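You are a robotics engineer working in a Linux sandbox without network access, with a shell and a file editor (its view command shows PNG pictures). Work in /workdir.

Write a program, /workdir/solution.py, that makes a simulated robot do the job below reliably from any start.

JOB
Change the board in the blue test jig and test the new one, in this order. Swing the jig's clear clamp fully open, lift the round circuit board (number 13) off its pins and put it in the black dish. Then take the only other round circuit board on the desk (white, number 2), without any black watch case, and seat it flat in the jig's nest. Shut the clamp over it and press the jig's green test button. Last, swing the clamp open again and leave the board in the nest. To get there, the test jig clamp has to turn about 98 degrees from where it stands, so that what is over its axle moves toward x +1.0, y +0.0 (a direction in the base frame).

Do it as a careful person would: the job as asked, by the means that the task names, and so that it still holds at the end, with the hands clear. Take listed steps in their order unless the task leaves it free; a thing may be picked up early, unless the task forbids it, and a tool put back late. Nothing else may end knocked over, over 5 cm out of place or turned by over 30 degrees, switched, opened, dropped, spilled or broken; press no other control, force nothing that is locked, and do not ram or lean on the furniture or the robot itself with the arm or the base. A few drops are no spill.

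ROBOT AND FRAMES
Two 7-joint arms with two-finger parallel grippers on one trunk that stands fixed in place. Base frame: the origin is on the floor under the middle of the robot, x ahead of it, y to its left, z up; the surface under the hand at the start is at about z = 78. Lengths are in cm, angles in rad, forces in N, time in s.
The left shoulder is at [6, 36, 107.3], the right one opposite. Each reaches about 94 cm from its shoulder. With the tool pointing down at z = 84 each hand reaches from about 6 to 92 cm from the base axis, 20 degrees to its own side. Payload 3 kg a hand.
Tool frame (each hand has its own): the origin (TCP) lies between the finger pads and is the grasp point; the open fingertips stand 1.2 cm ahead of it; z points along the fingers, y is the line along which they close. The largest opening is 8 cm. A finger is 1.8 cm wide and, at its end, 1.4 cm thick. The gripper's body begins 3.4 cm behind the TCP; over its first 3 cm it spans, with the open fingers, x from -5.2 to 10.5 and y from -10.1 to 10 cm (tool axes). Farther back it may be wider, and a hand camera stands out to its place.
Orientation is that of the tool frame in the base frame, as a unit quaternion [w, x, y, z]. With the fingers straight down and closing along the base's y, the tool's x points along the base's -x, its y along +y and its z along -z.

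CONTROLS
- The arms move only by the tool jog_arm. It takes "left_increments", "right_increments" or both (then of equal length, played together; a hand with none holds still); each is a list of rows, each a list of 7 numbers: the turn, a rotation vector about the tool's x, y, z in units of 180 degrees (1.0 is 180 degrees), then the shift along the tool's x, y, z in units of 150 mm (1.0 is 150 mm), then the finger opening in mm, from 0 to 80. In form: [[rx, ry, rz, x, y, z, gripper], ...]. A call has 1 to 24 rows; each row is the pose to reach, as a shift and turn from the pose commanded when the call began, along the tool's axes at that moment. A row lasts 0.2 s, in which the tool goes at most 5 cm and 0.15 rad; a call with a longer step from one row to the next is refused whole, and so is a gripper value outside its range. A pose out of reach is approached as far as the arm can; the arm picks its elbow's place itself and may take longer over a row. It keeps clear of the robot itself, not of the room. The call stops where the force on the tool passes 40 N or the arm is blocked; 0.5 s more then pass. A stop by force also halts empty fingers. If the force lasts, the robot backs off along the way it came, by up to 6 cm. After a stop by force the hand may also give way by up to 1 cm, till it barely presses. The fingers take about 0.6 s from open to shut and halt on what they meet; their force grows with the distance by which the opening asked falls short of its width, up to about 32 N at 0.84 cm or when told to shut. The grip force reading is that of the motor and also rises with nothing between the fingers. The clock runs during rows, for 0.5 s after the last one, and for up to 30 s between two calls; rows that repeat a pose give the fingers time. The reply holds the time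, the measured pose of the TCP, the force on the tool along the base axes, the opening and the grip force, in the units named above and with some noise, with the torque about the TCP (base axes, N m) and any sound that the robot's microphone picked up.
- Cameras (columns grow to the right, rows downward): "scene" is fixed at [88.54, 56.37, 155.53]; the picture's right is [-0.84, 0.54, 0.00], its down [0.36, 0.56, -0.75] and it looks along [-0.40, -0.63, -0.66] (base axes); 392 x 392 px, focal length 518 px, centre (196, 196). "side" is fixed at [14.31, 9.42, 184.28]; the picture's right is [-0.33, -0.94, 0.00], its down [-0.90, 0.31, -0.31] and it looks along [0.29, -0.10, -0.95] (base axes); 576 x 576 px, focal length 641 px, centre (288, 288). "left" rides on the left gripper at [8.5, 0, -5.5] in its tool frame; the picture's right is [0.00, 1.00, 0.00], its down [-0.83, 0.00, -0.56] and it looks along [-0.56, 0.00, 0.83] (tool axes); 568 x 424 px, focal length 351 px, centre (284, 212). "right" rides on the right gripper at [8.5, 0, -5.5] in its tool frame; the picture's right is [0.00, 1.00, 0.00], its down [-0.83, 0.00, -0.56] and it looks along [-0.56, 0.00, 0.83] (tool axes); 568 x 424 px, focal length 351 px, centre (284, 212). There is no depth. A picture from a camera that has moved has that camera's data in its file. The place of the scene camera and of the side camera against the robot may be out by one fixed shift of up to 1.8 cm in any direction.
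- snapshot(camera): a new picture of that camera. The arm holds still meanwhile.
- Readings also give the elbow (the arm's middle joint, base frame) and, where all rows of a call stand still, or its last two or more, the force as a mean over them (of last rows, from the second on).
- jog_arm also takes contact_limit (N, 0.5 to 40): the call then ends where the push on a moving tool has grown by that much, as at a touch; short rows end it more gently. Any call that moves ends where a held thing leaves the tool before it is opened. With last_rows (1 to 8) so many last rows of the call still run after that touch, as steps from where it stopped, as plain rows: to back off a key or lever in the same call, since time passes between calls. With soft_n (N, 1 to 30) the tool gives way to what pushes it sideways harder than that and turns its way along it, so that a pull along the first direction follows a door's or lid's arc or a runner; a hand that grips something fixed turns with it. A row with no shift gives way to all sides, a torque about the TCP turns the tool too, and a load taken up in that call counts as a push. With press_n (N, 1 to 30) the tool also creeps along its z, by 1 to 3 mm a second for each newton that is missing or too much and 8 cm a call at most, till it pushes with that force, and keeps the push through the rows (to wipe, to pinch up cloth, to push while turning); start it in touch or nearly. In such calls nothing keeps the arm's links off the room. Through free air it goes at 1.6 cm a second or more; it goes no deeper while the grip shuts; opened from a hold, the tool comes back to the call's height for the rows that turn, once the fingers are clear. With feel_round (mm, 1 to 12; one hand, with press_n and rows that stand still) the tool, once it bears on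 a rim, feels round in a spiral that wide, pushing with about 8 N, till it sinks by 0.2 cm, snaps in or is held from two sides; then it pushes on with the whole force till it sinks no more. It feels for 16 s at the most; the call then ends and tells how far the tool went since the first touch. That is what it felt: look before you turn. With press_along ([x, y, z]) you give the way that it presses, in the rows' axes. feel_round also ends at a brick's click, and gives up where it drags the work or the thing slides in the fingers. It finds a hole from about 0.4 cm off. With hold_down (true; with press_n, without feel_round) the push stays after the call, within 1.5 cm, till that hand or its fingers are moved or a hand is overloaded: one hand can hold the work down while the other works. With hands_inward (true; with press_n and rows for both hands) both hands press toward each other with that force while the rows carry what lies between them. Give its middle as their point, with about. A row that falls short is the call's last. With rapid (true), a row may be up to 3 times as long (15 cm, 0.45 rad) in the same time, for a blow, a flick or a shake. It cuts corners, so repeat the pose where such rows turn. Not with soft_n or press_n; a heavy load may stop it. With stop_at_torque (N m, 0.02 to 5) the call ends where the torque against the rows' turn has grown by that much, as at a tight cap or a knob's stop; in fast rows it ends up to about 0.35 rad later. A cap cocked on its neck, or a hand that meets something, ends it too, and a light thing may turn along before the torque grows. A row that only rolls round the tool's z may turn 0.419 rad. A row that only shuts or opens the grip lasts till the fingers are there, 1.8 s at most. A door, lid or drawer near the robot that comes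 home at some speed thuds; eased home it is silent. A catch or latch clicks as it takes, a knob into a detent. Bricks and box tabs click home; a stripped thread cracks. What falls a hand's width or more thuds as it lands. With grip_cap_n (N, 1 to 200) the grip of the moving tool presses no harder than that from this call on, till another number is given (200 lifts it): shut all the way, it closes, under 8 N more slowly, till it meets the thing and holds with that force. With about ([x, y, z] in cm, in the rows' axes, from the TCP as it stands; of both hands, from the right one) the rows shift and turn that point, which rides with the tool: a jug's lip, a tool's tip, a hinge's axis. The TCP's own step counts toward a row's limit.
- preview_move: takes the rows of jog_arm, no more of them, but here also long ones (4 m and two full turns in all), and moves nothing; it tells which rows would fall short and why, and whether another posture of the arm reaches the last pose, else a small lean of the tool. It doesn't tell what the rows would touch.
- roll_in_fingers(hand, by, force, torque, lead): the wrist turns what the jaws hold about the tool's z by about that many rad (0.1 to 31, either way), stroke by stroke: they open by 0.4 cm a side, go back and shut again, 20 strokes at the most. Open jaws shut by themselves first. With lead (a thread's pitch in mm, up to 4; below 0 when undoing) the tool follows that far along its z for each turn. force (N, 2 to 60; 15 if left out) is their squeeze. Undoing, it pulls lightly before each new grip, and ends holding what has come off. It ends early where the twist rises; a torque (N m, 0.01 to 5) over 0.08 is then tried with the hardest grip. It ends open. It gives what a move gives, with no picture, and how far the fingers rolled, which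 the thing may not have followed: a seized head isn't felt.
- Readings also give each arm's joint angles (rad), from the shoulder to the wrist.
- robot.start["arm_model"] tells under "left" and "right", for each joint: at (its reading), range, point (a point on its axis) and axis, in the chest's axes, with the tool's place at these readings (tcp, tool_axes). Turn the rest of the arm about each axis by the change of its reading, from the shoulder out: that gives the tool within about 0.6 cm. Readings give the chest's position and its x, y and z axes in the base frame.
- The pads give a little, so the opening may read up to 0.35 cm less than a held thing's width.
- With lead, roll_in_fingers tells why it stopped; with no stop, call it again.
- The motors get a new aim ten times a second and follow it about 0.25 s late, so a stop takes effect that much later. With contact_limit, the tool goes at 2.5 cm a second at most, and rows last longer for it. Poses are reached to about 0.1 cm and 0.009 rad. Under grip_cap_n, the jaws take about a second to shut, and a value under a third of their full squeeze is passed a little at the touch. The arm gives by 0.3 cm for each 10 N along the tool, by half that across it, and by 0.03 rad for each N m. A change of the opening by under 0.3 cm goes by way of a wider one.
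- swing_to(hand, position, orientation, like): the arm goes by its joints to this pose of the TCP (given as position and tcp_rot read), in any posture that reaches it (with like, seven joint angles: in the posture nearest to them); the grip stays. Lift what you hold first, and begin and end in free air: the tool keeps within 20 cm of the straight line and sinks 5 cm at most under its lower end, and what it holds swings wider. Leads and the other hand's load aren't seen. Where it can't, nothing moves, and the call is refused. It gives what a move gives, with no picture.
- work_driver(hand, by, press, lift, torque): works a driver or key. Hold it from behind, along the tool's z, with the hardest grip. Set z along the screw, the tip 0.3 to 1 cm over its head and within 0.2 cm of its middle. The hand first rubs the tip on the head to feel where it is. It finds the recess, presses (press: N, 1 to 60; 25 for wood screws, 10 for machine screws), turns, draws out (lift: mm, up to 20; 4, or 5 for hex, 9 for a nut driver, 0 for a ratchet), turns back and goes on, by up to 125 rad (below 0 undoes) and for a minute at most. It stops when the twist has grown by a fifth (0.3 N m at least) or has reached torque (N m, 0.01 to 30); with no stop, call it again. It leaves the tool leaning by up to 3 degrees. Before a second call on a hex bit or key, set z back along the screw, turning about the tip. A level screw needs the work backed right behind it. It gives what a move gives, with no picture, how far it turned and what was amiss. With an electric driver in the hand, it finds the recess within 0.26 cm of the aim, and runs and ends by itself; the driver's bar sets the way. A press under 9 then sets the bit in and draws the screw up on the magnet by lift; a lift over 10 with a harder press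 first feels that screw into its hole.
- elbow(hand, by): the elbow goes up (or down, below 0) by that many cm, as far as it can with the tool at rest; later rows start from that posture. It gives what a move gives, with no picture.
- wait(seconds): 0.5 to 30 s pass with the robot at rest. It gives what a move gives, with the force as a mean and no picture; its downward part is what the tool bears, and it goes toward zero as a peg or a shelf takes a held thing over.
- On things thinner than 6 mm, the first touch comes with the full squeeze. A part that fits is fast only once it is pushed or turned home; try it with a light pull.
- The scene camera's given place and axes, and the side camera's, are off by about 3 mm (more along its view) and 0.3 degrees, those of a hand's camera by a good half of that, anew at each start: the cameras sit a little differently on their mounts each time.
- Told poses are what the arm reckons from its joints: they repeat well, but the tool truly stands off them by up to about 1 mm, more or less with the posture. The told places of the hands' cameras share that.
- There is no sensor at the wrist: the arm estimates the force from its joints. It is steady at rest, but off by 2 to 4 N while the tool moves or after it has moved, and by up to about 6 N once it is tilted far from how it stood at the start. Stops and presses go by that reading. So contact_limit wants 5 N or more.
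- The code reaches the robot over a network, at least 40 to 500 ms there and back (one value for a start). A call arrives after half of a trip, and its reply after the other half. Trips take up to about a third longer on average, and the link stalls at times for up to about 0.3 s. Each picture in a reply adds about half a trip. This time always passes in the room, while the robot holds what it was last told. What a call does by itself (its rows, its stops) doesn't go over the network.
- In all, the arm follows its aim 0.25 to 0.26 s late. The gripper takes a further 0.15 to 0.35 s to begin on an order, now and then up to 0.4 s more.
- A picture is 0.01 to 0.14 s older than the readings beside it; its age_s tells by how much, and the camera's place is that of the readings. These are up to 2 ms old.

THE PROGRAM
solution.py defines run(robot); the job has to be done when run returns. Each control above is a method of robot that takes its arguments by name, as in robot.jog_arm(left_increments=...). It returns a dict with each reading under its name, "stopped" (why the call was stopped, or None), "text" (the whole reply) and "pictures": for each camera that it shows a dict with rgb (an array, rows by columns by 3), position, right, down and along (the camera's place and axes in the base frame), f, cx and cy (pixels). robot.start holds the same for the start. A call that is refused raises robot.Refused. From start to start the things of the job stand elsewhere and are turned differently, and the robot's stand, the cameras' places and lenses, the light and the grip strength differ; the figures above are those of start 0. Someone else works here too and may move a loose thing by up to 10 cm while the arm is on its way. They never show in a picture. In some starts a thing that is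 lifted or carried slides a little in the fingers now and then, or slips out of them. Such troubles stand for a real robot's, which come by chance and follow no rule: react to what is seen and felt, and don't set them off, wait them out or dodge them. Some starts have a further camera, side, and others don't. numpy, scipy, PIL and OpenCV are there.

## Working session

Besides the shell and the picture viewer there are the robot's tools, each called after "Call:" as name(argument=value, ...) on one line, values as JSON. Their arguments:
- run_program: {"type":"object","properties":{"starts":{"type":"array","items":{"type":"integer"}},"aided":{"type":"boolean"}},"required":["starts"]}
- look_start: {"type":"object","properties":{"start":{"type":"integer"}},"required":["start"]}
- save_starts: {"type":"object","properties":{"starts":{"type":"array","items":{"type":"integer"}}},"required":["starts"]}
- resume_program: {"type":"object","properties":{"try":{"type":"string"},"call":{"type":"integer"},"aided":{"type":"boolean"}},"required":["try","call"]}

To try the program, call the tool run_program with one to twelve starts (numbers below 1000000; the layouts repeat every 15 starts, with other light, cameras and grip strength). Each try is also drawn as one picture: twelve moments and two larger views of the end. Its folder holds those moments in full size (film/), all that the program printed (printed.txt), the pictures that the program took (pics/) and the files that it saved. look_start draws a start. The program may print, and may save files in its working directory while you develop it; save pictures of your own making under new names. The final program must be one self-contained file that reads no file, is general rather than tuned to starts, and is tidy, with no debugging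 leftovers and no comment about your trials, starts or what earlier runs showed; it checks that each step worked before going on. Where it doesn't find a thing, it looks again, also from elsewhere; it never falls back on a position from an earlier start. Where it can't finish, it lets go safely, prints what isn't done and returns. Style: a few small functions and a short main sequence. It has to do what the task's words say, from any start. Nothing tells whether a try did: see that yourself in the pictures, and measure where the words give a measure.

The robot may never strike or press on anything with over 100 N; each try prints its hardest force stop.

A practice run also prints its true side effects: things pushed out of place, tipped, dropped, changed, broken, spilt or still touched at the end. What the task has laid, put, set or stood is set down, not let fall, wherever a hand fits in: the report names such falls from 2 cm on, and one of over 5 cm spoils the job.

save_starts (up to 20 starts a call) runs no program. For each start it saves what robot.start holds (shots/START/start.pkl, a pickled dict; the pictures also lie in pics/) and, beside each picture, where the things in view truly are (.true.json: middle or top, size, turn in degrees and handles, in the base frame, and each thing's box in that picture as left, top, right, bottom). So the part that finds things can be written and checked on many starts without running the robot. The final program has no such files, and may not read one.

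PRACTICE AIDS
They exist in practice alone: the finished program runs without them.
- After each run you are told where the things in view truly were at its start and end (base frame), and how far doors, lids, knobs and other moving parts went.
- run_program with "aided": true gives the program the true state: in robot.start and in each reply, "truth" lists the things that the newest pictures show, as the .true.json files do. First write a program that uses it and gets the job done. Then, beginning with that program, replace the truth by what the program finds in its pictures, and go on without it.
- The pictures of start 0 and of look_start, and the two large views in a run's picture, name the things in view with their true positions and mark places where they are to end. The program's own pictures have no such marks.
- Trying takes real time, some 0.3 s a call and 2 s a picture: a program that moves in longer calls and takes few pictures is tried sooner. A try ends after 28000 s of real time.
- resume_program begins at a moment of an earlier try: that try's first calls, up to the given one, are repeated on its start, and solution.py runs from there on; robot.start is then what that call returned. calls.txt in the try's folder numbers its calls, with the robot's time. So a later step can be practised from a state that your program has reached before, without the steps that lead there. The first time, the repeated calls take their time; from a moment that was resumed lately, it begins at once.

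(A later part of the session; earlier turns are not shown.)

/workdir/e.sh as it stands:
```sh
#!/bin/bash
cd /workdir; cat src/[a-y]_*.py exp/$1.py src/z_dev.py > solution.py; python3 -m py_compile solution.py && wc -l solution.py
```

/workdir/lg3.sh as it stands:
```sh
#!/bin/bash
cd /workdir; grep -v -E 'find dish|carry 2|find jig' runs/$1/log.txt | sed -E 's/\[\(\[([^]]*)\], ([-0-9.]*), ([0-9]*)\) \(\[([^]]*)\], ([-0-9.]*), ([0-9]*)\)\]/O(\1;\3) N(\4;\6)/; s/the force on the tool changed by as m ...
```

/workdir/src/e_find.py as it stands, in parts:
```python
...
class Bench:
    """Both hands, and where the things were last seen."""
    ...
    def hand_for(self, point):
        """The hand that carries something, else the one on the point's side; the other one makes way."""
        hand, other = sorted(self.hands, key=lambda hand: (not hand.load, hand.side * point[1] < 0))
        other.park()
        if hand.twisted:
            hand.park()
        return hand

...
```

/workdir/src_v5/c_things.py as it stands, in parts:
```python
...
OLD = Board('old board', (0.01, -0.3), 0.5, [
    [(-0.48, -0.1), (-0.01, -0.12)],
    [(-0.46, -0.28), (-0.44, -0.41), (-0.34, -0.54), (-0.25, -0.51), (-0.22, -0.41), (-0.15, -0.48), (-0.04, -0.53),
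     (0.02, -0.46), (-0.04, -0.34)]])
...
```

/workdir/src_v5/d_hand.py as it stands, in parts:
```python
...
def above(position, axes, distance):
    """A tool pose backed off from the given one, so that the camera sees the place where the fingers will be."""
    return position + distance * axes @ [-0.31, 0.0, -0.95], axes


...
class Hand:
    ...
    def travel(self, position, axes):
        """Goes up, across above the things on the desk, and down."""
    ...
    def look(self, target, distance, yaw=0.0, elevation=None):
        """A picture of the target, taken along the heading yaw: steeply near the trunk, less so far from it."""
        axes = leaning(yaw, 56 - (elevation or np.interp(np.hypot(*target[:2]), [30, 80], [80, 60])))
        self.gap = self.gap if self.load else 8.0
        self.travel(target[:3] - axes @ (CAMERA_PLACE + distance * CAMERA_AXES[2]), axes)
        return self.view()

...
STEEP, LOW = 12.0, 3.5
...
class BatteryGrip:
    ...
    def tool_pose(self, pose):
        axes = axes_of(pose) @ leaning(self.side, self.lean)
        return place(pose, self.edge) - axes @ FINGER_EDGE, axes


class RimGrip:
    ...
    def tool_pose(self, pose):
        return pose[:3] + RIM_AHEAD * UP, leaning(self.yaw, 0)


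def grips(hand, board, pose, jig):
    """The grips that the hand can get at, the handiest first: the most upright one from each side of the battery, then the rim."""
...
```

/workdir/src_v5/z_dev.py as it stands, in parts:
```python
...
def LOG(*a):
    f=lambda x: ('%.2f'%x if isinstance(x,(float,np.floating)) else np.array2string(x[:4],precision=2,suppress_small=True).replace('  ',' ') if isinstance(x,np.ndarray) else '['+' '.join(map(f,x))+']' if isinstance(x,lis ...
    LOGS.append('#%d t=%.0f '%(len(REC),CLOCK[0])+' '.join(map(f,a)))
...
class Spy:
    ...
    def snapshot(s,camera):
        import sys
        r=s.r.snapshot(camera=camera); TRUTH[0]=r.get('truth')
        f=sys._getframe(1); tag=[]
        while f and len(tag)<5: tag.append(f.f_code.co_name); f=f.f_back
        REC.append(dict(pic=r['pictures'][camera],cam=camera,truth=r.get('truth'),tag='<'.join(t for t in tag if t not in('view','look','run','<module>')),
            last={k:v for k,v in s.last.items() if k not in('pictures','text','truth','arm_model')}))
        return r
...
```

Call:
run_program(starts=[13,30,31,32,33,34,35,36], aided=true)

```text
start 13: the program ran to its end; ended at 304 s after 143 calls; force stops 0; side effects: none; picture: runs/040_start13/film.png
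truly, at the start (base frame, cm): test jig clamp middle [66.7, 11.5, 83.7], turned to 0.0 degrees (shut 0.0, open 100.0); circuit board middle [66.7, 11.5, 82.5], turned -90.0 degrees; parts dish middle [36.5, -1.1, 79.2], turned -23.0 degrees; circuit board middle [74.6, -20.7, 79.5], turned -90.0 degrees; test jig nest top [66.7, 11.5, 82.0], turned -90.0 degrees; test jig test button middle [58.4, 8.5, 82.1], slid to -0.0 (shut 0.0, open 0.2); wristwatch middle [67.1, -20.2, 80.2], turned -90.0 degrees; first part of the stud strap middle [68.2, -16.7, 79.6], turned to -0.3 degrees (shut -40.0, open 40.0); build list middle [56.0, -30.7, 78.0], its own corners [[51.8, -19.5, 78.0], [48.9, -40.3, 78.0], [60.3, -41.9, 78.0], [63.2, -21.1, 78.0]], 100% lying open; charger power switch middle [53.7, 39.9, 81.7], slid to 0.0 (shut 0.0, open 1.2); charger middle [56.5, 31.5, 79.7], turned -90.0 degrees; first part of the holed strap middle [69.4, -22.8, 79.6], turned to 0.3 degrees (shut -40.0, open 40.0); test jig erase button middle [58.4, 4.1, 82.1], slid to -0.0 (shut 0.0, open 0.2); second part of the stud strap middle [70.2, -15.5, 79.1], turned to -0.1 degrees (shut -40.0, open 40.0); second part of the holed strap middle [71.4, -21.8, 79.2], turned to 0.4 degrees (shut -40.0, open 40.0); test jig power switch middle [54.5, 7.9, 82.7], slid to 1.2 (shut 0.0, open 1.2)
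truly, at the end (base frame, cm): test jig clamp middle [71.0, 11.6, 87.1], turned to 100.0 degrees (shut 0.0, open 100.0); circuit board middle [36.8, -1.1, 78.8], turned -88.0 degrees; parts dish middle [36.5, -1.1, 79.2], turned -23.0 degrees; circuit board middle [66.6, 11.6, 82.5], turned -38.0 degrees; test jig nest top [66.7, 11.6, 82.0], turned -90.0 degrees; test jig test button middle [58.4, 8.5, 82.1], slid to -0.0 (shut 0.0, open 0.2); charger power switch middle [53.7, 39.9, 81.7], slid to 0.0 (shut 0.0, open 1.2); charger middle [56.5, 31.5, 79.7], turned -90.0 degrees; build list middle [56.0, -30.7, 78.0], its own corners [[51.8, -19.5, 78.0], [48.9, -40.3, 78.0], [60.3, -41.9, 78.0], [63.2, -21.1, 78.0]], 100% lying open; top gift box lid middle [73.2, -49.5, 94.5], turned to -0.0 degrees (shut 0.0, open 150.0); top gift box middle [73.4, -49.6, 91.8], turned -96.0 degrees; middle gift box lid middle [73.6, -49.1, 89.0], turned to -0.0 degrees (shut 0.0, open 150.0); twin-tip probe middle [68.0, 34.9, 78.6], turned -90.0 degrees; test jig flash button middle [58.4, 12.9, 82.1], slid to -0.0 (shut 0.0, open 0.2); wristwatch middle [67.1, -20.3, 80.1], turned -90.0 degrees; middle gift box middle [73.8, -49.1, 86.3], turned -94.0 degrees
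truly, parts that move: test jig clamp turns from 0 (shut) to 100 (open) degrees: 0 at the start, 0 to 100 on the way, 100 at the end; test jig test button slides from 0 (shut) to 2 (open) mm: -0 at the start, -0 to 1.8 on the way, -0 at the end; first part of the stud strap turns from -40 (shut) to 40 (open) degrees: -0.3 at the start, -0.9 to -0.3 on the way, -0.9 at the end; charger power switch slides from 0 (shut) to 12 (open) mm: 0 at the start, 0 to 0 on the way, 0 at the end; first part of the holed strap turns from -40 (shut) to 40 (open) degrees: 0.3 at the start, 0.3 to 1.4 on the way, 1.4 at the end; test jig erase button slides from 0 (shut) to 2 (open) mm: -0 at the start, -0 to -0 on the way, -0 at the end; second part of the stud strap turns from -40 (shut) to 40 (open) degrees: -0.1 at the start, -0.1 to -0 on the way, -0 at the end; second part of the holed strap turns from -40 (shut) to 40 (open) degrees: 0.4 at the start, 0.4 to 1.2 on the way, 1.2 at the end

start 30: the program ran to its end; ended at 376 s after 172 calls; force stops 0; side effects: none; picture: runs/040_start30/film.png
truly, at the start (base frame, cm): test jig clamp middle [66.7, 11.5, 83.7], turned to 0.0 degrees (shut 0.0, open 100.0); circuit board middle [66.7, 11.5, 82.5], turned -90.0 degrees; parts dish middle [30.3, -4.6, 79.2], turned 9.0 degrees; circuit board middle [74.6, -20.7, 79.5], turned -90.0 degrees; test jig nest top [66.7, 11.5, 82.0], turned -90.0 degrees; test jig test button middle [58.4, 8.5, 82.1], slid to -0.0 (shut 0.0, open 0.2); charger middle [56.5, 31.5, 79.7], turned -90.0 degrees; charger power switch middle [53.7, 39.9, 81.7], slid to 0.0 (shut 0.0, open 1.2); twin-tip probe middle [68.0, 34.9, 78.6], turned -90.0 degrees; test jig flash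 button middle [58.4, 12.9, 82.1], slid to -0.0 (shut 0.0, open 0.2); probe lead middle [73.4, 38.5, 78.7]; test jig power switch middle [54.5, 7.9, 82.7], slid to 1.2 (shut 0.0, open 1.2); multimeter dial middle [73.1, 48.5, 82.1], turned to 0.0 degrees (shut 0.0, open 120.0); test jig middle [61.5, 8.5, 80.9], turned -90.0 degrees; label printer power switch middle [85.0, 31.0, 84.2], slid to 0.0 (shut 0.0, open 1.2); label printer print button middle [85.5, 24.9, 83.6], slid to -0.0 (shut 0.0, open 0.2)
truly, at the end (base frame, cm): test jig clamp middle [70.9, 11.9, 87.1], turned to 100.0 degrees (shut 0.0, open 100.0); circuit board middle [30.5, -4.6, 78.8], turned -92.0 degrees; parts dish middle [30.3, -4.6, 79.2], turned 9.0 degrees; circuit board middle [66.5, 11.8, 82.5], turned -38.0 degrees; test jig nest top [66.5, 11.8, 82.0], turned -89.0 degrees; test jig test button middle [58.3, 8.6, 82.1], slid to -0.0 (shut 0.0, open 0.2); charger middle [56.5, 31.5, 79.7], turned -90.0 degrees; build list middle [56.0, -30.7, 78.0], its own corners [[51.8, -19.5, 78.0], [48.9, -40.3, 78.0], [60.3, -41.9, 78.0], [63.2, -21.1, 78.0]], 100% lying open; top gift box lid middle [73.2, -49.5, 94.5], turned to -0.0 degrees (shut 0.0, open 150.0); top gift box middle [73.4, -49.6, 91.8], turned -96.0 degrees; middle gift box lid middle [73.6, -49.1, 89.0], turned to -0.0 degrees (shut 0.0, open 150.0); twin-tip probe middle [68.0, 34.9, 78.6], turned -90.0 degrees; test jig flash button middle [58.2, 13.0, 82.1], slid to -0.0 (shut 0.0, open 0.2); wristwatch middle [67.1, -20.2, 80.2], turned -90.0 degrees; middle gift box middle [73.8, -49.1, 86.3], turned -94.0 degrees; bottom gift box lid middle [73.1, -48.9, 83.4], turned to -0.0 degrees (shut 0.0, open 150.0)
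truly, parts that move: test jig clamp turns from 0 (shut) to 100 (open) degrees: 0 at the start, 0 to 100 on the way, 100 at the end; test jig test button slides from 0 (shut) to 2 (open) mm: -0 at the start, -0 to 2 on the way, -0 at the end; charger power switch slides from 0 (shut) to 12 (open) mm: 0 at the start, 0 to 0 on the way, 0 at the end; test jig flash button slides from 0 (shut) to 2 (open) mm: -0 at the start, -0 to -0 on the way, -0 at the end; test jig power switch slides from 0 (shut) to 12 (open) mm: 12 at the start, 12 to 12 on the way, 12 at the end; multimeter dial turns from 0 (shut) to 120 (open) degrees: 0 at the start, 0 to 0 on the way, 0 at the end; label printer power switch slides from 0 (shut) to 12 (open) mm: 0 at the start, 0 to 0 on the way, 0 at the end; label printer print button slides from 0 (shut) to 2 (open) mm: -0 at the start, -0 to -0 on the way, -0 at the end

start 31: the program ran to its end; ended at 281 s after 137 calls; force stops 0; side effects: none; picture: runs/040_start31/film.png
truly, at the start (base frame, cm): test jig clamp middle [66.7, 21.5, 83.7], turned to 0.0 degrees (shut 0.0, open 100.0); circuit board middle [66.7, 21.5, 82.5], turned -90.0 degrees; parts dish middle [43.0, 21.2, 79.2], turned 41.0 degrees; circuit board middle [74.6, -10.7, 79.5], turned -90.0 degrees; test jig nest top [66.7, 21.5, 82.0], turned -90.0 degrees; test jig test button middle [58.4, 18.5, 82.1], slid to -0.0 (shut 0.0, open 0.2); first part of the stud strap middle [68.2, -6.6, 79.6], turned to -0.3 degrees (shut -40.0, open 40.0); wristwatch middle [67.1, -10.2, 80.2], turned -90.0 degrees; second part of the stud strap middle [70.2, -5.5, 79.1], turned to -0.1 degrees (shut -40.0, open 40.0); third part of the stud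 strap middle [72.5, -5.5, 78.9], turned to 0.1 degrees (shut -40.0, open 40.0); first part of the holed strap middle [69.4, -12.7, 79.6], turned to 0.3 degrees (shut -40.0, open 40.0); last part of the holed strap middle [73.1, -7.0, 79.0], turned to -0.0 degrees (shut -40.0, open 40.0); third part of the holed strap middle [72.6, -9.6, 79.0], turned to 0.1 degrees (shut -40.0, open 40.0); second part of the holed strap middle [71.4, -11.7, 79.2], turned to 0.4 degrees (shut -40.0, open 40.0); last part of the stud strap middle [74.7, -6.1, 78.9], turned to 0.0 degrees (shut -40.0, open 40.0); watch case middle [75.2, -10.8, 78.6], turned 6.0 degrees
truly, at the end (base frame, cm): test jig clamp middle [71.0, 21.7, 87.1], turned to 100.0 degrees (shut 0.0, open 100.0); circuit board middle [43.1, 21.2, 78.8], turned -88.0 degrees; parts dish middle [43.0, 21.2, 79.2], turned 41.0 degrees; circuit board middle [66.6, 21.7, 82.5], turned -41.0 degrees; test jig nest top [66.6, 21.7, 82.0], turned -89.0 degrees; test jig test button middle [58.4, 18.6, 82.1], slid to -0.0 (shut 0.0, open 0.2); top gift box lid middle [73.2, -39.5, 94.5], turned to -0.0 degrees (shut 0.0, open 150.0); charger middle [56.5, 41.5, 79.7], turned -90.0 degrees; charger power switch middle [53.7, 49.9, 81.7], slid to 0.0 (shut 0.0, open 1.2); test jig flash button middle [58.3, 23.0, 82.1], slid to -0.0 (shut 0.0, open 0.2); top gift box middle [73.5, -39.6, 91.8], turned -96.0 degrees; test jig power switch middle [54.5, 18.0, 82.7], slid to 1.2 (shut 0.0, open 1.2); build list middle [56.0, -20.7, 78.0], its own corners [[51.8, -9.5, 78.0], [48.9, -30.3, 78.0], [60.3, -31.9, 78.0], [63.2, -11.1, 78.0]], 100% lying open; middle gift box middle [73.9, -39.1, 86.3], turned -94.0 degrees; antistatic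 brush middle [56.9, -52.5, 78.6], turned 0.0 degrees; bottom gift box lid middle [73.1, -38.9, 83.4], turned to -0.0 degrees (shut 0.0, open 150.0)
truly, parts that move: test jig clamp turns from 0 (shut) to 100 (open) degrees: 0 at the start, 0 to 100 on the way, 100 at the end; test jig test button slides from 0 (shut) to 2 (open) mm: -0 at the start, -0 to 1.9 on the way, -0 at the end; first part of the stud strap turns from -40 (shut) to 40 (open) degrees: -0.3 at the start, -0.3 to -0.3 on the way, -0.3 at the end; second part of the stud strap turns from -40 (shut) to 40 (open) degrees: -0.1 at the start, -0.1 to -0.1 on the way, -0.1 at the end; third part of the stud strap turns from -40 (shut) to 40 (open) degrees: 0.1 at the start, 0.1 to 0.1 on the way, 0.1 at the end; first part of the holed strap turns from -40 (shut) to 40 (open) degrees: 0.3 at the start, 0.3 to 0.3 on the way, 0.3 at the end; last part of the holed strap turns from -40 (shut) to 40 (open) degrees: -0 at the start, -0 to -0 on the way, -0 at the end; third part of the holed strap turns from -40 (shut) to 40 (open) degrees: 0.1 at the start, 0.1 to 0.1 on the way, 0.1 at the end

start 32: the program ran to its end; ended at 516 s after 246 calls; force stops 0; side effects: none; picture: runs/040_start32/film.png
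truly, at the start (base frame, cm): test jig clamp middle [66.7, 16.5, 83.7], turned to 0.0 degrees (shut 0.0, open 100.0); circuit board middle [66.7, 16.5, 82.5], turned -90.0 degrees; parts dish middle [31.1, 1.1, 79.2], turned -106.0 degrees; circuit board middle [74.6, -15.7, 79.5], turned -90.0 degrees; test jig nest top [66.7, 16.5, 82.0], turned -90.0 degrees; test jig test button middle [58.4, 13.5, 82.1], slid to -0.0 (shut 0.0, open 0.2); test jig flash button middle [58.4, 17.9, 82.1], slid to -0.0 (shut 0.0, open 0.2); charger middle [56.5, 36.5, 79.7], turned -90.0 degrees; charger power switch middle [53.7, 44.9, 81.7], slid to 0.0 (shut 0.0, open 1.2); test jig power switch middle [54.5, 12.9, 82.7], slid to 1.2 (shut 0.0, open 1.2); wristwatch middle [67.1, -15.2, 80.2], turned -90.0 degrees; first part of the stud strap middle [68.2, -11.6, 79.6], turned to -0.3 degrees (shut -40.0, open 40.0); test jig middle [61.5, 13.5, 80.9], turned -90.0 degrees; test jig erase button middle [58.4, 9.1, 82.1], slid to -0.0 (shut 0.0, open 0.2); second part of the stud strap middle [70.2, -10.5, 79.1], turned to -0.1 degrees (shut -40.0, open 40.0); first part of the holed strap middle [69.4, -17.7, 79.6], turned to 0.3 degrees (shut -40.0, open 40.0)
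truly, at the end (base frame, cm): test jig clamp middle [71.0, 16.6, 87.1], turned to 100.0 degrees (shut 0.0, open 100.0); circuit board middle [31.2, 1.0, 78.8], turned -89.0 degrees; parts dish middle [31.1, 1.1, 79.2], turned -106.0 degrees; circuit board middle [66.6, 16.5, 82.5], turned -130.0 degrees; test jig nest top [66.6, 16.5, 82.0], turned -90.0 degrees; test jig test button middle [58.3, 13.5, 82.1], slid to -0.0 (shut 0.0, open 0.2); charger power switch middle [53.7, 44.9, 81.7], slid to 0.0 (shut 0.0, open 1.2); charger middle [56.5, 36.5, 79.7], turned -90.0 degrees; top gift box lid middle [73.2, -44.5, 94.5], turned to -0.0 degrees (shut 0.0, open 150.0); top gift box middle [73.5, -44.6, 91.8], turned -96.0 degrees; build list middle [56.0, -25.7, 78.0], its own corners [[51.8, -14.5, 78.0], [48.9, -35.3, 78.0], [60.3, -36.9, 78.0], [63.2, -16.1, 78.0]], 100% lying open; test jig flash button middle [58.3, 17.9, 82.1], slid to -0.0 (shut 0.0, open 0.2); middle gift box lid middle [73.6, -44.1, 89.0], turned to -0.0 degrees (shut 0.0, open 150.0); test jig power switch middle [54.4, 12.9, 82.7], slid to 1.2 (shut 0.0, open 1.2); middle gift box middle [73.9, -44.1, 86.3], turned -94.0 degrees; twin-tip probe middle [68.0, 39.9, 78.6], turned -90.0 degrees
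truly, parts that move: test jig clamp turns from 0 (shut) to 100 (open) degrees: 0 at the start, 0 to 100 on the way, 100 at the end; test jig test button slides from 0 (shut) to 2 (open) mm: -0 at the start, -0 to 2 on the way, -0 at the end; test jig flash button slides from 0 (shut) to 2 (open) mm: -0 at the start, -0 to -0 on the way, -0 at the end; charger power switch slides from 0 (shut) to 12 (open) mm: 0 at the start, 0 to 0 on the way, 0 at the end; test jig power switch slides from 0 (shut) to 12 (open) mm: 12 at the start, 12 to 12 on the way, 12 at the end; first part of the stud strap turns from -40 (shut) to 40 (open) degrees: -0.3 at the start, -1.9 to 5.3 on the way, -0.6 at the end; test jig erase button slides from 0 (shut) to 2 (open) mm: -0 at the start, -0 to -0 on the way, -0 at the end; second part of the stud strap turns from -40 (shut) to 40 (open) degrees: -0.1 at the start, -1.3 to 1.8 on the way, 1 at the end

start 33: the program ran to its end; ended at 304 s after 148 calls; force stops 0; side effects: none; picture: runs/040_start33/film.png
truly, at the start (base frame, cm): test jig clamp middle [66.7, 16.5, 83.7], turned to 0.0 degrees (shut 0.0, open 100.0); circuit board middle [66.7, 16.5, 82.5], turned -90.0 degrees; parts dish middle [40.5, 25.8, 79.2], turned -58.0 degrees; circuit board middle [74.6, -15.7, 79.5], turned -90.0 degrees; test jig nest top [66.7, 16.5, 82.0], turned -90.0 degrees; test jig test button middle [58.4, 13.5, 82.1], slid to -0.0 (shut 0.0, open 0.2); wristwatch middle [67.1, -15.2, 80.2], turned -90.0 degrees; first part of the holed strap middle [69.4, -17.7, 79.6], turned to 0.3 degrees (shut -40.0, open 40.0); first part of the stud strap middle [68.2, -11.6, 79.6], turned to -0.3 degrees (shut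 -40.0, open 40.0); second part of the holed strap middle [71.4, -16.7, 79.2], turned to 0.4 degrees (shut -40.0, open 40.0); second part of the stud strap middle [70.2, -10.5, 79.1], turned to -0.1 degrees (shut -40.0, open 40.0); third part of the holed strap middle [72.6, -14.6, 79.0], turned to 0.1 degrees (shut -40.0, open 40.0); last part of the holed strap middle [73.1, -12.0, 79.0], turned to -0.0 degrees (shut -40.0, open 40.0); third part of the stud strap middle [72.5, -10.5, 78.9], turned to 0.1 degrees (shut -40.0, open 40.0); watch case middle [74.3, -19.9, 78.6], turned 32.0 degrees; watch case middle [75.2, -15.8, 78.6], turned 6.0 degrees
truly, at the end (base frame, cm): test jig clamp middle [71.0, 16.7, 87.1], turned to 100.0 degrees (shut 0.0, open 100.0); circuit board middle [40.7, 25.8, 78.8], turned -90.0 degrees; parts dish middle [40.5, 25.8, 79.2], turned -59.0 degrees; circuit board middle [66.7, 16.6, 82.5], turned -40.0 degrees; test jig nest top [66.6, 16.7, 82.0], turned -90.0 degrees; test jig test button middle [58.4, 13.6, 82.1], slid to -0.0 (shut 0.0, open 0.2); charger power switch middle [53.7, 44.9, 81.7], slid to 0.0 (shut 0.0, open 1.2); charger middle [56.5, 36.5, 79.7], turned -90.0 degrees; top gift box lid middle [73.2, -44.5, 94.5], turned to -0.0 degrees (shut 0.0, open 150.0); top gift box middle [73.5, -44.6, 91.8], turned -96.0 degrees; build list middle [56.0, -25.7, 78.0], its own corners [[51.8, -14.5, 78.0], [48.9, -35.3, 78.0], [60.3, -36.9, 78.0], [63.2, -16.1, 78.0]], 100% lying open; test jig flash button middle [58.3, 18.0, 82.1], slid to -0.0 (shut 0.0, open 0.2); middle gift box lid middle [73.6, -44.1, 89.0], turned to -0.0 degrees (shut 0.0, open 150.0); test jig power switch middle [54.5, 13.0, 82.7], slid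 to 1.2 (shut 0.0, open 1.2); middle gift box middle [73.9, -44.1, 86.3], turned -94.0 degrees; twin-tip probe middle [68.0, 39.9, 78.6], turned -90.0 degrees
truly, parts that move: test jig clamp turns from 0 (shut) to 100 (open) degrees: 0 at the start, 0 to 100 on the way, 100 at the end; test jig test button slides from 0 (shut) to 2 (open) mm: -0 at the start, -0 to 1.9 on the way, -0 at the end; first part of the holed strap turns from -40 (shut) to 40 (open) degrees: 0.3 at the start, 0.3 to 1.2 on the way, 1.2 at the end; first part of the stud strap turns from -40 (shut) to 40 (open) degrees: -0.3 at the start, -0.6 to -0.3 on the way, -0.6 at the end; second part of the holed strap turns from -40 (shut) to 40 (open) degrees: 0.4 at the start, 0.4 to 1.1 on the way, 1.1 at the end; second part of the stud strap turns from -40 (shut) to 40 (open) degrees: -0.1 at the start, -0.1 to -0.1 on the way, -0.1 at the end; third part of the holed strap turns from -40 (shut) to 40 (open) degrees: 0.1 at the start, 0 to 0.1 on the way, 0 at the end; last part of the holed strap turns from -40 (shut) to 40 (open) degrees: -0 at the start, -0 to -0 on the way, 0 at the end

start 34: the program ran to its end; ended at 357 s after 177 calls; force stops 0; side effects: none; picture: runs/040_start34/film.png
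truly, at the start (base frame, cm): test jig clamp middle [66.7, 16.5, 83.7], turned to 0.0 degrees (shut 0.0, open 100.0); circuit board middle [66.7, 16.5, 82.5], turned -90.0 degrees; parts dish middle [26.1, -13.3, 79.2], turned -78.0 degrees; circuit board middle [74.6, -15.7, 79.5], turned -90.0 degrees; test jig nest top [66.7, 16.5, 82.0], turned -90.0 degrees; test jig test button middle [58.4, 13.5, 82.1], slid to -0.0 (shut 0.0, open 0.2); charger power switch middle [53.7, 44.9, 81.7], slid to 0.0 (shut 0.0, open 1.2); charger middle [56.5, 36.5, 79.7], turned -90.0 degrees; wristwatch middle [67.1, -15.2, 80.2], turned -90.0 degrees; first part of the stud strap middle [68.2, -11.7, 79.6], turned to -0.3 degrees (shut -40.0, open 40.0); first part of the holed strap middle [69.4, -17.8, 79.6], turned to 0.3 degrees (shut -40.0, open 40.0); test jig flash button middle [58.4, 17.9, 82.1], slid to -0.0 (shut 0.0, open 0.2); second part of the stud strap middle [70.2, -10.5, 79.1], turned to -0.1 degrees (shut -40.0, open 40.0); second part of the holed strap middle [71.4, -16.8, 79.2], turned to 0.4 degrees (shut -40.0, open 40.0); third part of the holed strap middle [72.6, -14.7, 79.0], turned to 0.1 degrees (shut -40.0, open 40.0); last part of the holed strap middle [73.1, -12.1, 79.0], turned to -0.0 degrees (shut -40.0, open 40.0)
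truly, at the end (base frame, cm): test jig clamp middle [71.0, 16.7, 87.1], turned to 100.0 degrees (shut 0.0, open 100.0); circuit board middle [26.2, -13.2, 78.8], turned -91.0 degrees; parts dish middle [26.1, -13.3, 79.2], turned -78.0 degrees; circuit board middle [66.6, 16.6, 82.5], turned -129.0 degrees; test jig nest top [66.7, 16.7, 82.0], turned -89.0 degrees; test jig test button middle [58.4, 13.5, 82.1], slid to -0.0 (shut 0.0, open 0.2); charger middle [56.5, 36.5, 79.7], turned -90.0 degrees; top gift box lid middle [73.2, -44.5, 94.5], turned to -0.0 degrees (shut 0.0, open 150.0); top gift box middle [73.4, -44.6, 91.8], turned -96.0 degrees; build list middle [56.0, -25.7, 78.0], its own corners [[51.8, -14.5, 78.0], [48.9, -35.3, 78.0], [60.3, -36.9, 78.0], [63.2, -16.1, 78.0]], 100% lying open; test jig flash button middle [58.3, 17.9, 82.1], slid to -0.0 (shut 0.0, open 0.2); middle gift box lid middle [73.6, -44.1, 89.0], turned to -0.0 degrees (shut 0.0, open 150.0); test jig power switch middle [54.5, 12.9, 82.7], slid to 1.2 (shut 0.0, open 1.2); middle gift box middle [73.8, -44.1, 86.3], turned -94.0 degrees; twin-tip probe middle [68.0, 39.9, 78.6], turned -90.0 degrees; bottom gift box lid middle [73.1, -43.9, 83.4], turned to -0.0 degrees (shut 0.0, open 150.0)
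truly, parts that move: test jig clamp turns from 0 (shut) to 100 (open) degrees: 0 at the start, 0 to 100 on the way, 100 at the end; test jig test button slides from 0 (shut) to 2 (open) mm: -0 at the start, -0 to 2 on the way, -0 at the end; charger power switch slides from 0 (shut) to 12 (open) mm: 0 at the start, 0 to 0 on the way, 0 at the end; first part of the stud strap turns from -40 (shut) to 40 (open) degrees: -0.3 at the start, -0.3 to -0.3 on the way, -0.3 at the end; first part of the holed strap turns from -40 (shut) to 40 (open) degrees: 0.3 at the start, 0.3 to 0.3 on the way, 0.3 at the end; test jig flash button slides from 0 (shut) to 2 (open) mm: -0 at the start, -0 to -0 on the way, -0 at the end; second part of the stud strap turns from -40 (shut) to 40 (open) degrees: -0.1 at the start, -0.1 to -0.1 on the way, -0.1 at the end; second part of the holed strap turns from -40 (shut) to 40 (open) degrees: 0.4 at the start, 0.4 to 0.4 on the way, 0.4 at the end

start 35: the program ran to its end; ended at 316 s after 147 calls; force stops 0; side effects: none; picture: runs/040_start35/film.png
truly, at the start (base frame, cm): test jig clamp middle [66.7, 16.5, 83.7], turned to 0.0 degrees (shut 0.0, open 100.0); circuit board middle [66.7, 16.5, 82.5], turned -90.0 degrees; parts dish middle [32.1, -3.7, 79.2], turned 106.0 degrees; circuit board middle [74.6, -15.7, 79.5], turned -90.0 degrees; test jig nest top [66.7, 16.5, 82.0], turned -90.0 degrees; test jig test button middle [58.4, 13.5, 82.1], slid to -0.0 (shut 0.0, open 0.2); wristwatch middle [67.1, -15.2, 80.2], turned -90.0 degrees; first part of the holed strap middle [69.4, -17.8, 79.6], turned to 0.3 degrees (shut -40.0, open 40.0); first part of the stud strap middle [68.2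, -11.7, 79.6], turned to -0.3 degrees (shut -40.0, open 40.0); build list middle [56.0, -25.7, 78.0], its own corners [[51.8, -14.5, 78.0], [48.9, -35.3, 78.0], [60.3, -36.9, 78.0], [63.2, -16.1, 78.0]], 100% lying open; lamp head middle [87.3, -31.3, 115.4], turned to -0.0 degrees (shut 0.0, open 80.0); second part of the holed strap middle [71.4, -16.8, 79.2], turned to 0.4 degrees (shut -40.0, open 40.0); second part of the stud strap middle [70.2, -10.5, 79.1], turned to -0.1 degrees (shut -40.0, open 40.0); third part of the holed strap middle [72.6, -14.7, 79.0], turned to 0.1 degrees (shut -40.0, open 40.0); last part of the holed strap middle [73.1, -12.1, 79.0], turned to -0.0 degrees (shut -40.0, open 40.0); test jig power switch middle [54.5, 12.9, 82.7], slid to 1.2 (shut 0.0, open 1.2)
truly, at the end (base frame, cm): test jig clamp middle [71.1, 16.5, 87.1], turned to 100.0 degrees (shut 0.0, open 100.0); circuit board middle [32.2, -3.8, 78.8], turned -89.0 degrees; parts dish middle [32.1, -3.7, 79.2], turned 106.0 degrees; circuit board middle [66.7, 16.5, 82.5], turned -41.0 degrees; test jig nest top [66.7, 16.5, 82.0], turned -90.0 degrees; test jig test button middle [58.4, 13.6, 82.1], slid to -0.0 (shut 0.0, open 0.2); charger power switch middle [53.7, 44.9, 81.7], slid to 0.0 (shut 0.0, open 1.2); charger middle [56.5, 36.5, 79.7], turned -90.0 degrees; top gift box lid middle [73.2, -44.5, 94.5], turned to -0.0 degrees (shut 0.0, open 150.0); top gift box middle [73.4, -44.6, 91.8], turned -96.0 degrees; build list middle [56.0, -25.7, 78.0], its own corners [[51.8, -14.5, 78.0], [48.9, -35.3, 78.0], [60.3, -36.9, 78.0], [63.2, -16.1, 78.0]], 100% lying open; test jig flash button middle [58.4, 18.0, 82.1], slid to -0.0 (shut 0.0, open 0.2);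 middle gift box lid middle [73.6, -44.1, 89.0], turned to -0.0 degrees (shut 0.0, open 150.0); test jig power switch middle [54.5, 13.0, 82.7], slid to 1.2 (shut 0.0, open 1.2); middle gift box middle [73.8, -44.1, 86.3], turned -94.0 degrees; twin-tip probe middle [68.0, 39.9, 78.6], turned -90.0 degrees
truly, parts that move: test jig clamp turns from 0 (shut) to 100 (open) degrees: 0 at the start, 0 to 100 on the way, 100 at the end; test jig test button slides from 0 (shut) to 2 (open) mm: -0 at the start, -0 to 2 on the way, -0 at the end; first part of the holed strap turns from -40 (shut) to 40 (open) degrees: 0.3 at the start, 0.3 to 0.5 on the way, 0.5 at the end; first part of the stud strap turns from -40 (shut) to 40 (open) degrees: -0.3 at the start, -0.3 to -0.3 on the way, -0.3 at the end; lamp head turns from 0 (shut) to 80 (open) degrees: -0 at the start, -0 to -0 on the way, -0 at the end; second part of the holed strap turns from -40 (shut) to 40 (open) degrees: 0.4 at the start, 0.4 to 0.7 on the way, 0.7 at the end; second part of the stud strap turns from -40 (shut) to 40 (open) degrees: -0.1 at the start, -0.1 to -0.1 on the way, -0.1 at the end; third part of the holed strap turns from -40 (shut) to 40 (open) degrees: 0.1 at the start, 0 to 0.1 on the way, 0 at the end

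start 36: the program ran to its end; ended at 305 s after 148 calls; force stops 0; side effects: none; picture: runs/040_start36/film.png
truly, at the start (base frame, cm): test jig clamp middle [66.7, 11.5, 83.7], turned to 0.0 degrees (shut 0.0, open 100.0); circuit board middle [66.7, 11.5, 82.5], turned -90.0 degrees; parts dish middle [28.3, 1.9, 79.2], turned -88.0 degrees; circuit board middle [74.6, -20.7, 79.5], turned -90.0 degrees; test jig nest top [66.7, 11.5, 82.0], turned -90.0 degrees; test jig test button middle [58.4, 8.5, 82.1], slid to -0.0 (shut 0.0, open 0.2); test jig erase button middle [58.4, 4.1, 82.1], slid to -0.0 (shut 0.0, open 0.2); test jig power switch middle [54.5, 7.9, 82.7], slid to 1.2 (shut 0.0, open 1.2); wristwatch middle [67.1, -20.2, 80.2], turned -90.0 degrees; first part of the stud strap middle [68.2, -16.6, 79.6], turned to -0.3 degrees (shut -40.0, open 40.0); test jig flash button middle [58.4, 12.9, 82.1], slid to -0.0 (shut 0.0, open 0.2); second part of the stud strap middle [70.2, -15.5, 79.1], turned to -0.1 degrees (shut -40.0, open 40.0); charger middle [56.5, 31.5, 79.7], turned -90.0 degrees; test jig middle [61.5, 8.5, 80.9], turned -90.0 degrees; first part of the holed strap middle [69.4, -22.7, 79.6], turned to 0.3 degrees (shut -40.0, open 40.0); charger power switch middle [53.7, 39.9, 81.7], slid to 0.0 (shut 0.0, open 1.2)
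truly, at the end (base frame, cm): test jig clamp middle [71.0, 11.7, 87.1], turned to 100.0 degrees (shut 0.0, open 100.0); circuit board middle [28.6, 1.8, 78.8], turned -89.0 degrees; parts dish middle [28.3, 1.9, 79.2], turned -88.0 degrees; circuit board middle [66.7, 11.7, 82.5], turned -41.0 degrees; test jig nest top [66.7, 11.7, 82.0], turned -89.0 degrees; test jig test button middle [58.4, 8.6, 82.1], slid to -0.0 (shut 0.0, open 0.2); charger power switch middle [53.7, 39.9, 81.7], slid to 0.0 (shut 0.0, open 1.2); charger middle [56.5, 31.5, 79.7], turned -90.0 degrees; build list middle [56.0, -30.7, 78.0], its own corners [[51.8, -19.5, 78.0], [48.9, -40.3, 78.0], [60.3, -41.9, 78.0], [63.2, -21.1, 78.0]], 100% lying open; top gift box lid middle [73.2, -49.5, 94.5], turned to -0.0 degrees (shut 0.0, open 150.0); top gift box middle [73.5, -49.6, 91.8], turned -96.0 degrees; middle gift box lid middle [73.6, -49.1, 89.0], turned to -0.0 degrees (shut 0.0, open 150.0); twin-tip probe middle [68.0, 34.9, 78.6], turned -90.0 degrees; test jig flash button middle [58.4, 13.0, 82.1], slid to -0.0 (shut 0.0, open 0.2); middle gift box middle [73.9, -49.1, 86.3], turned -94.0 degrees; wristwatch middle [67.1, -20.2, 80.2], turned -90.0 degrees
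truly, parts that move: test jig clamp turns from 0 (shut) to 100 (open) degrees: 0 at the start, 0 to 100 on the way, 100 at the end; test jig test button slides from 0 (shut) to 2 (open) mm: -0 at the start, -0 to 2 on the way, -0 at the end; test jig erase button slides from 0 (shut) to 2 (open) mm: -0 at the start, -0 to -0 on the way, -0 at the end; test jig power switch slides from 0 (shut) to 12 (open) mm: 12 at the start, 12 to 12 on the way, 12 at the end; first part of the stud strap turns from -40 (shut) to 40 (open) degrees: -0.3 at the start, -0.3 to -0.2 on the way, -0.2 at the end; test jig flash button slides from 0 (shut) to 2 (open) mm: -0 at the start, -0 to -0 on the way, -0 at the end; second part of the stud strap turns from -40 (shut) to 40 (open) degrees: -0.1 at the start, -0.2 to -0.1 on the way, -0.2 at the end; first part of the holed strap turns from -40 (shut) to 40 (open) degrees: 0.3 at the start, 0.3 to 0.5 on the way, 0.5 at the end
```

```bash
cd /workdir && for s in 30 32 34; do echo == $s; ./lg3.sh 040_start$s 135 | grep -v -E 'guess|clamp|heard|test|refit|over nest|carry|dish' | sed -n '4,32p'; done; for s in 13 31 33 35 36; do grep -E 'lane|check|left the tool' runs/040_start$s/log.txt | cut -c1-40 | tr '\n' '|'; echo; done
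```

```text
== 30
#14 t=125 find old board [30.44 -4.65 83.92 90.32] [30.57 -4.67 78.77 87.06] O(30.5, -4.6, 78.8;0) N(74.6, -20.7, 79.5;0)
#18 t=159 find new board [ 73.52 -20.28 78.45 128.43] [ 74.58 -20.68 79.52 130.78] O(30.5, -4.6, 78.8;0) N(74.6, -20.7, 79.5;0)
#20 t=174 pick 180 [ 74.58 -20.64 79.55 130.65] [-0.92 0.66] [0.51 0.54 0.78 0.61]
#20 t=185 grip True True 1.39 [-0.03 0.02 -0.04]
#20 t=187 lane 60.00
#21 t=215 STOP row 3 (right hand): it sank and bears again, or is held from two [lay_in_nest put_down] [67.2 11.33 84.04] z [ 0.36 0.01
#21 t=215 nest [ -0.23 -0.05 0.1 -179.01]
#22 t=229 check NO BOARD [([66.6, 11.4, 82.6], -39.0, 1)] [ -0.1 -0.1 0.1 -178.31]
#24 t=240 find new board [ 66.57 11.41 86.41 -178.85] [ 66.61 11.46 82.63 183.05] O(30.5, -4.6, 78.8;0) N(66.6, 11.4, 82.6;1)
#26 t=248 pick 180 [ 66.68 11.44 82.54 182.77] [-0.57 0.51] [0.53 0.78 0.66 0.49]
#26 t=259 grip True True 1.39 [ 0.03 -0.02 0.04]
#27 t=277 STOP row 3 (left hand): it sank and bears again, or is held from two [lay_in_nest put_down] [67.45 11.44 84.03] z [ 0.36 0. -
#27 t=277 nest [ -0.07 -0.04 0.05 -179.47]
#28 t=283 check LID OPEN [([66.7, 11.5, 82.5], -39.0, 0)] [ -0.04 -0.02 0.1 -178.46]
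== 32
#14 t=114 find old board [31.23 1.04 83.88 89.86] [31.21 1.03 78.78 89.96] O(31.2, 1.0, 78.8;0) N(74.6, -15.7, 79.5;0)
#18 t=149 find new board [ 72.41 -14.98 82.81 126.93] [ 74.72 -15.68 79.42 130.73] O(31.2, 1.0, 78.8;0) N(74.6, -15.7, 79.5;0)
#20 t=163 pick 180 [ 74.66 -15.66 79.49 131.22] [0.23 0.86] [0.5 0.4 0.61 0.67]
#20 t=174 grip True True 1.39 [-0.02 0. -0.05]
#20 t=176 lane 60.00
#20 t=184 STOP row 7 (right hand): the held thing left the tool; the commanded [lay_in_nest put_down] [72.84 -4.85 86.93] z [ 0.33 -0.1
#22 t=198 find new board [ 72.33 -4.5 85.39 155.12] [ 76.86 -9.5 78.28 135.51] O(31.2, 1.0, 78.8;0) N(76.7, -9.4, 78.5;0)
#24 t=213 pick 180 [ 76.78 -9.46 78.41 136.3 ] [1.76 1.81] [0.4 0.64 0.67 0.5 ]
#24 t=220 STOP row 3 (right hand): TOUCH [pick_board seat_new_board] [77.28 -9.92 80.52] z [ 0.26 -0.29 -0.92] y [ 0.69 0.72 -0.03] F [
#24 t=221 grip False False 2.32 [ 0.14 -0.01 0.6 ]
#25 t=235 pick -90 [ 76.78 -9.42 78.39 135.69] [-0.89 -0.5 ] [0.31 0.19 0.32 0.37]
#25 t=240 STOP row 2 (right hand): TOUCH [pick_board seat_new_board] [76.56 -9.58 80.99] z [ 0.24 0.27 -0.93] y [-0.72 0.7 0.01] F [-0.
#25 t=242 grip False False 3.71 [0.07 0.02 1.03]
#26 t=257 pick 0 [ 76.8 -9.46 78.37 136.49] [-0.03 0.03] [0.53 0.58 0.42 0.69]
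#26 t=264 STOP row 4 (right hand): TOUCH [pick_board seat_new_board] [77.25 -9.93 80.63] z [-0.26 0.24 -0.93] y [-0.69 -0.72 0. ] F [-0
#26 t=265 grip False False 2.36 [0.1 0.01 0.67]
#27 t=281 pick rim [ 76.76 -9.4 78.47 136.69] [0.03 0.53] [0.54 0.75 0.8 0.6 ]
#27 t=292 grip True True 3.38 [0. 0.04 0.13]
#27 t=294 lane 105.00
#29 t=333 find new board [ 64.7 9.6 86.63 137.04] [ 64.77 9.62 82.33 134.82] O(31.2, 1.0, 78.8;0) N(64.8, 9.6, 82.4;0)
#31 t=344 pick -90 [ 64.72 9.61 82.39 133.32] [-0.42 0.24] [0.41 0.27 0.55 0.73]
#31 t=355 grip True True 2.88 [-0. -0.01 0.01]
#31 t=357 STOP row 5 (left hand): the held thing left the tool; the commanded p [pick_board seat_new_board] [64.39 9.47 86.53] z [ 0.26
#33 t=373 find new board [ 64.77 9.62 82.33 134.82] [ 64.3 9.34 82.25 135.41] O(31.2, 1.0, 78.8;0) N(64.2, 9.3, 82.4;0)
#35 t=384 pick -90 [ 64.26 9.33 82.3 135.44] [ 0.92 -0.57] [0.28 0.48 0.23 0.69]
#35 t=395 grip True True 2.87 [-0.08 0.09 -0.01]
#36 t=413 STOP row 3 (left hand): it sank and bears again, or is held from two [lay_in_nest put_down] [66.37 16.6 83.84] z [ 0.37 -0. -
#36 t=413 nest [-0.13 -0.08 -0.08 90.36]
#37 t=419 check LID OPEN [([66.7, 16.5, 82.5], -131.0, 0)] [-0.03 0.02 0.1 89.68]
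== 34
#14 t=114 find old board [ 26.34 -13.21 83.9 90.42] [ 26.12 -13.14 78.94 86.85] O(26.2, -13.2, 78.8;0) N(74.6, -15.7, 79.5;0)
#18 t=146 find new board [ 27.11 -12.5 84.12 72.78] None O(26.2, -13.2, 78.8;0) N(74.6, -15.7, 79.5;0)
#20 t=162 find new board [ 75.41 -14.05 82.2 133.06] [ 74.58 -15.57 79.64 130.33] O(26.2, -13.2, 78.8;0) N(74.6, -15.7, 79.5;0)
#22 t=175 pick 180 [ 74.64 -15.65 79.47 131.57] [2.36 0.61] [0.5 0.46 0.49 0.65]
#22 t=185 grip True True 1.39 [-0.01 0.03 -0. ]
#22 t=187 lane 60.00
#22 t=197 STOP row 7 (right hand): the held thing left the tool; the commanded [lay_in_nest put_down] [67.22 9.27 87.28] z [ 0.36 -0. -
#24 t=218 find new board [ 66.62 9.35 85.7 -179.58] [ 66.83 3.14 78.34 -179.71] O(26.2, -13.2, 78.8;0) N(66.8, 3.0, 78.4;0)
#26 t=234 pick -90 [ 66.82 3.14 78.34 -180.07] [-0.39 -0.68] [0.4 0.33 0.41 0.7 ]
#26 t=243 grip True True 2.85 [-0.06 0.02 0. ]
#27 t=264 STOP row 3 (left hand): it sank and bears again, or is held from two [lay_in_nest put_down] [66.4 16.7 83.91] z [ 0.36 -0. -0
#27 t=264 nest [-0.1 -0.1 0.05 90.62]
#28 t=270 check LID OPEN [([66.7, 16.5, 82.5], -130.0, 0)] [-0. 0.01 0.1 89.56]
#20 t=179 lane 75.00|#22 t=215 check LID OPEN [([66.7, 11.5, |
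#20 t=157 lane 60.00|#22 t=193 check LID OPEN [([66.7, 21.5, |
#22 t=180 lane 60.00|#24 t=218 check LID OPEN [([66.7, 16.5, |
#21 t=191 lane 60.00|#23 t=229 check LID OPEN [([66.7, 16.5, |
#22 t=184 lane 60.00|#24 t=220 check LID OPEN [([66.7, 11.5, |
```

```bash
cd /workdir && grep -B2 -E '40 N' runs/0[23]*/log.txt | cut -c1-190 | sed 's/runs\///; s/\/log.txt//' | tail -40; cat kin.py | head -40
```

```text
023_start3-#10 t=62 grip True True 2.81 [ 0.05 -0.02 -0.02]
023_start3-#11 t=70 dish [ 39.97  25.86  80.4 -180. ]
023_start3:#11 t=78   STOP stopped in row 1 (left hand): the force on the tool passed its limit at 40 N (the readings
--
028_start14-#127 t=882   guess [ 74.62 11.5  79.82 -35.9 ] [ 74.8  11.45 79.74 -32.88] [-12.9  6.91] [0.45 0.07 0.35 0.41]
028_start14-#127 t=882 find new board [ 74.27 10.74 80.19 -41.42] None [([41.5, 20.1, 78.8], -88.0, 0) ([75.2, -12.4, 79.0], -168.0, 142)]
028_start14:#129 t=895   STOP stopped in row 4 (left hand): the force on the tool passed its limit at 40 N (the readings
--
031_start3-#21 t=215 find new board [64.65 9.57 86.49 0.34] [64.5  9.6 82.47 7.83] [([40.3, 25.8, 78.8], -90.0, 0) ([64.5, 9.6, 82.4], -180.0, 180)]
031_start3-#22 t=220 rim 0.14 [64.5  9.6 82.47 7.83] [ -6.12 180.07]
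031_start3:#22 t=234   STOP stopped in row 1 (left hand): the force on the tool passed its limit at 40 N (the readings
031_start3:#22 t=237   STOP stopped in row 1 (left hand): the force on the tool passed its limit at 40 N (the readings
--
033_start10-#21 t=153 grip True True 3.39 [ 0.03 -0.01 0.04]
033_start10-#21 t=178 handed True True 3.39 [([35.0, 28.2, 78.8], -89.0, 0) ([45.0, 0.1, 94.9], -180.0, 90)]
033_start10:#21 t=202   STOP stopped in row 1 (left hand): the force on the tool passed its limit at 40 N (the readings
--
035_start22-#39 t=356   guess [49.65 17.37 79.01 99.85] [49.85 17.35 78.47 98.9 ] [ 2.97 -1.58] [0.67 0.41 0.42 1.02]
035_start22-#39 t=356 find old board [49.83 17.35 78.53 99.86] [49.85 17.35 78.47 98.9 ] [([49.8, 17.4, 78.5], -81.0, 3) ([74.6, -20.7, 79.5], -90.0, 0)]
035_start22:#39 t=361   STOP stopped in row 3 (left hand): the force on the tool passed its limit at 40 N (the readings
--
037_start22-#13 t=90   guess [49.47 16.68 78.98 96.73] [49.69 16.65 78.33 96.95] [ 0.03 -0.34] [0.45 0.25 0.4 0.94]
037_start22-#13 t=90 find old board [49.81 17.31 84.97 90.08] [49.69 16.65 78.33 96.95] [([49.7, 16.7, 78.4], -83.0, 0) ([74.6, -20.7, 79.5], -90.0, 0)]
037_start22:#13 t=95   STOP stopped in row 6 (left hand): the force on the tool passed its limit at 40 N (the readings
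from base import *
from tools import start
from scipy.optimize import least_squares
M=start(0)['arm_model']
def fk(hand,q):
    m=M[hand]; R=np.eye(3); t=np.zeros(3)
    for a,p,d in zip(m['axis'],m['point'],np.array(q)-m['at']):
        a=np.array(a)/np.linalg.norm(a); Q=Rot.from_rotvec(a*d).as_matrix(); p=np.array(p)
        t=t+R@(p-Q@p); R=R@Q
    return R@m['tcp']+t+[0,0,107.3], R@np.array(m['tool_axes']).T
def ik(hand,p,R,q0=None):
    m=M[hand]; rg=np.array(m['range']); q0=np.array(m['at']) if q0 is None else q0
    def f(q):
        P,Q=fk(hand,q); return np.r_[P-p,30*Rot.from_matrix(Q@R.T).as_rotvec(),0.02*(q-q0)]
    r=least_squares(f,q0,bounds=(rg[:,0],rg[:,1])); return r.x,np.linalg.norm(r.fun[:6])
if __name__=='__main__':
    for hand,p in [('right',[66.7,21.5,83.6]),('right',[71.7,16.5,83.6]),('right',[71.7,21.5,83.6]),('right',[66.7,16.5,83.6]),('right',[71.7,16.5,92]),('left',[74.6,-10.7,80.6]),('left',[79.6,-15.7,80.6])]:
        for yaw in (0,20) if hand=='right' else (-43,):
            for lean in (0,15,20,25):
                q,e=ik(hand,np.array(p),Rz(yaw)@Ry(-lean)@DOWN); print(hand,p,yaw,lean,round(e,2),np.round(q,2))
    for lean in (0,-15,-30,-40):
        q,e=ik('left',np.array([78,16.5,89.2]),Ry(-lean)@DOWN); print(lean,round(e,2),np.round(q,2))
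```

```bash
cd /workdir && cat > exp/bump.py <<'E'

def run(robot):
    bench = Bench(robot)
    jig = bench.seen['jig'] = np.array([66.7, 11.5, 82.4, 0, 0, 0])
    guess = np.array([49.47, 16.68, 78.98, 96.73, 0, 0]); pose = np.array([49.69, 16.65, 78.33, 96.95, 0.03, -0.34])
    hand = bench.hand_for(pose)
    hand.look(np.array([49.8, 17.3, 81]), 25)
    grip = next(grips(hand, OLD, guess, jig)); LOG('first', str(vars(grip)))
    LOG(hand.travel(*above(*grip.tool_pose(guess), STEEP)))
    for grip in grips(hand, OLD, pose, jig):
        LOG(str(vars(grip)), hand.travel(*above(*grip.tool_pose(pose), LOW)), hand.position, hand.twisted)
        for c in bench.cameras + ['left']: robot.snapshot(camera=c)
        break
E
./e.sh bump
```

```text
1138 solution.py
```

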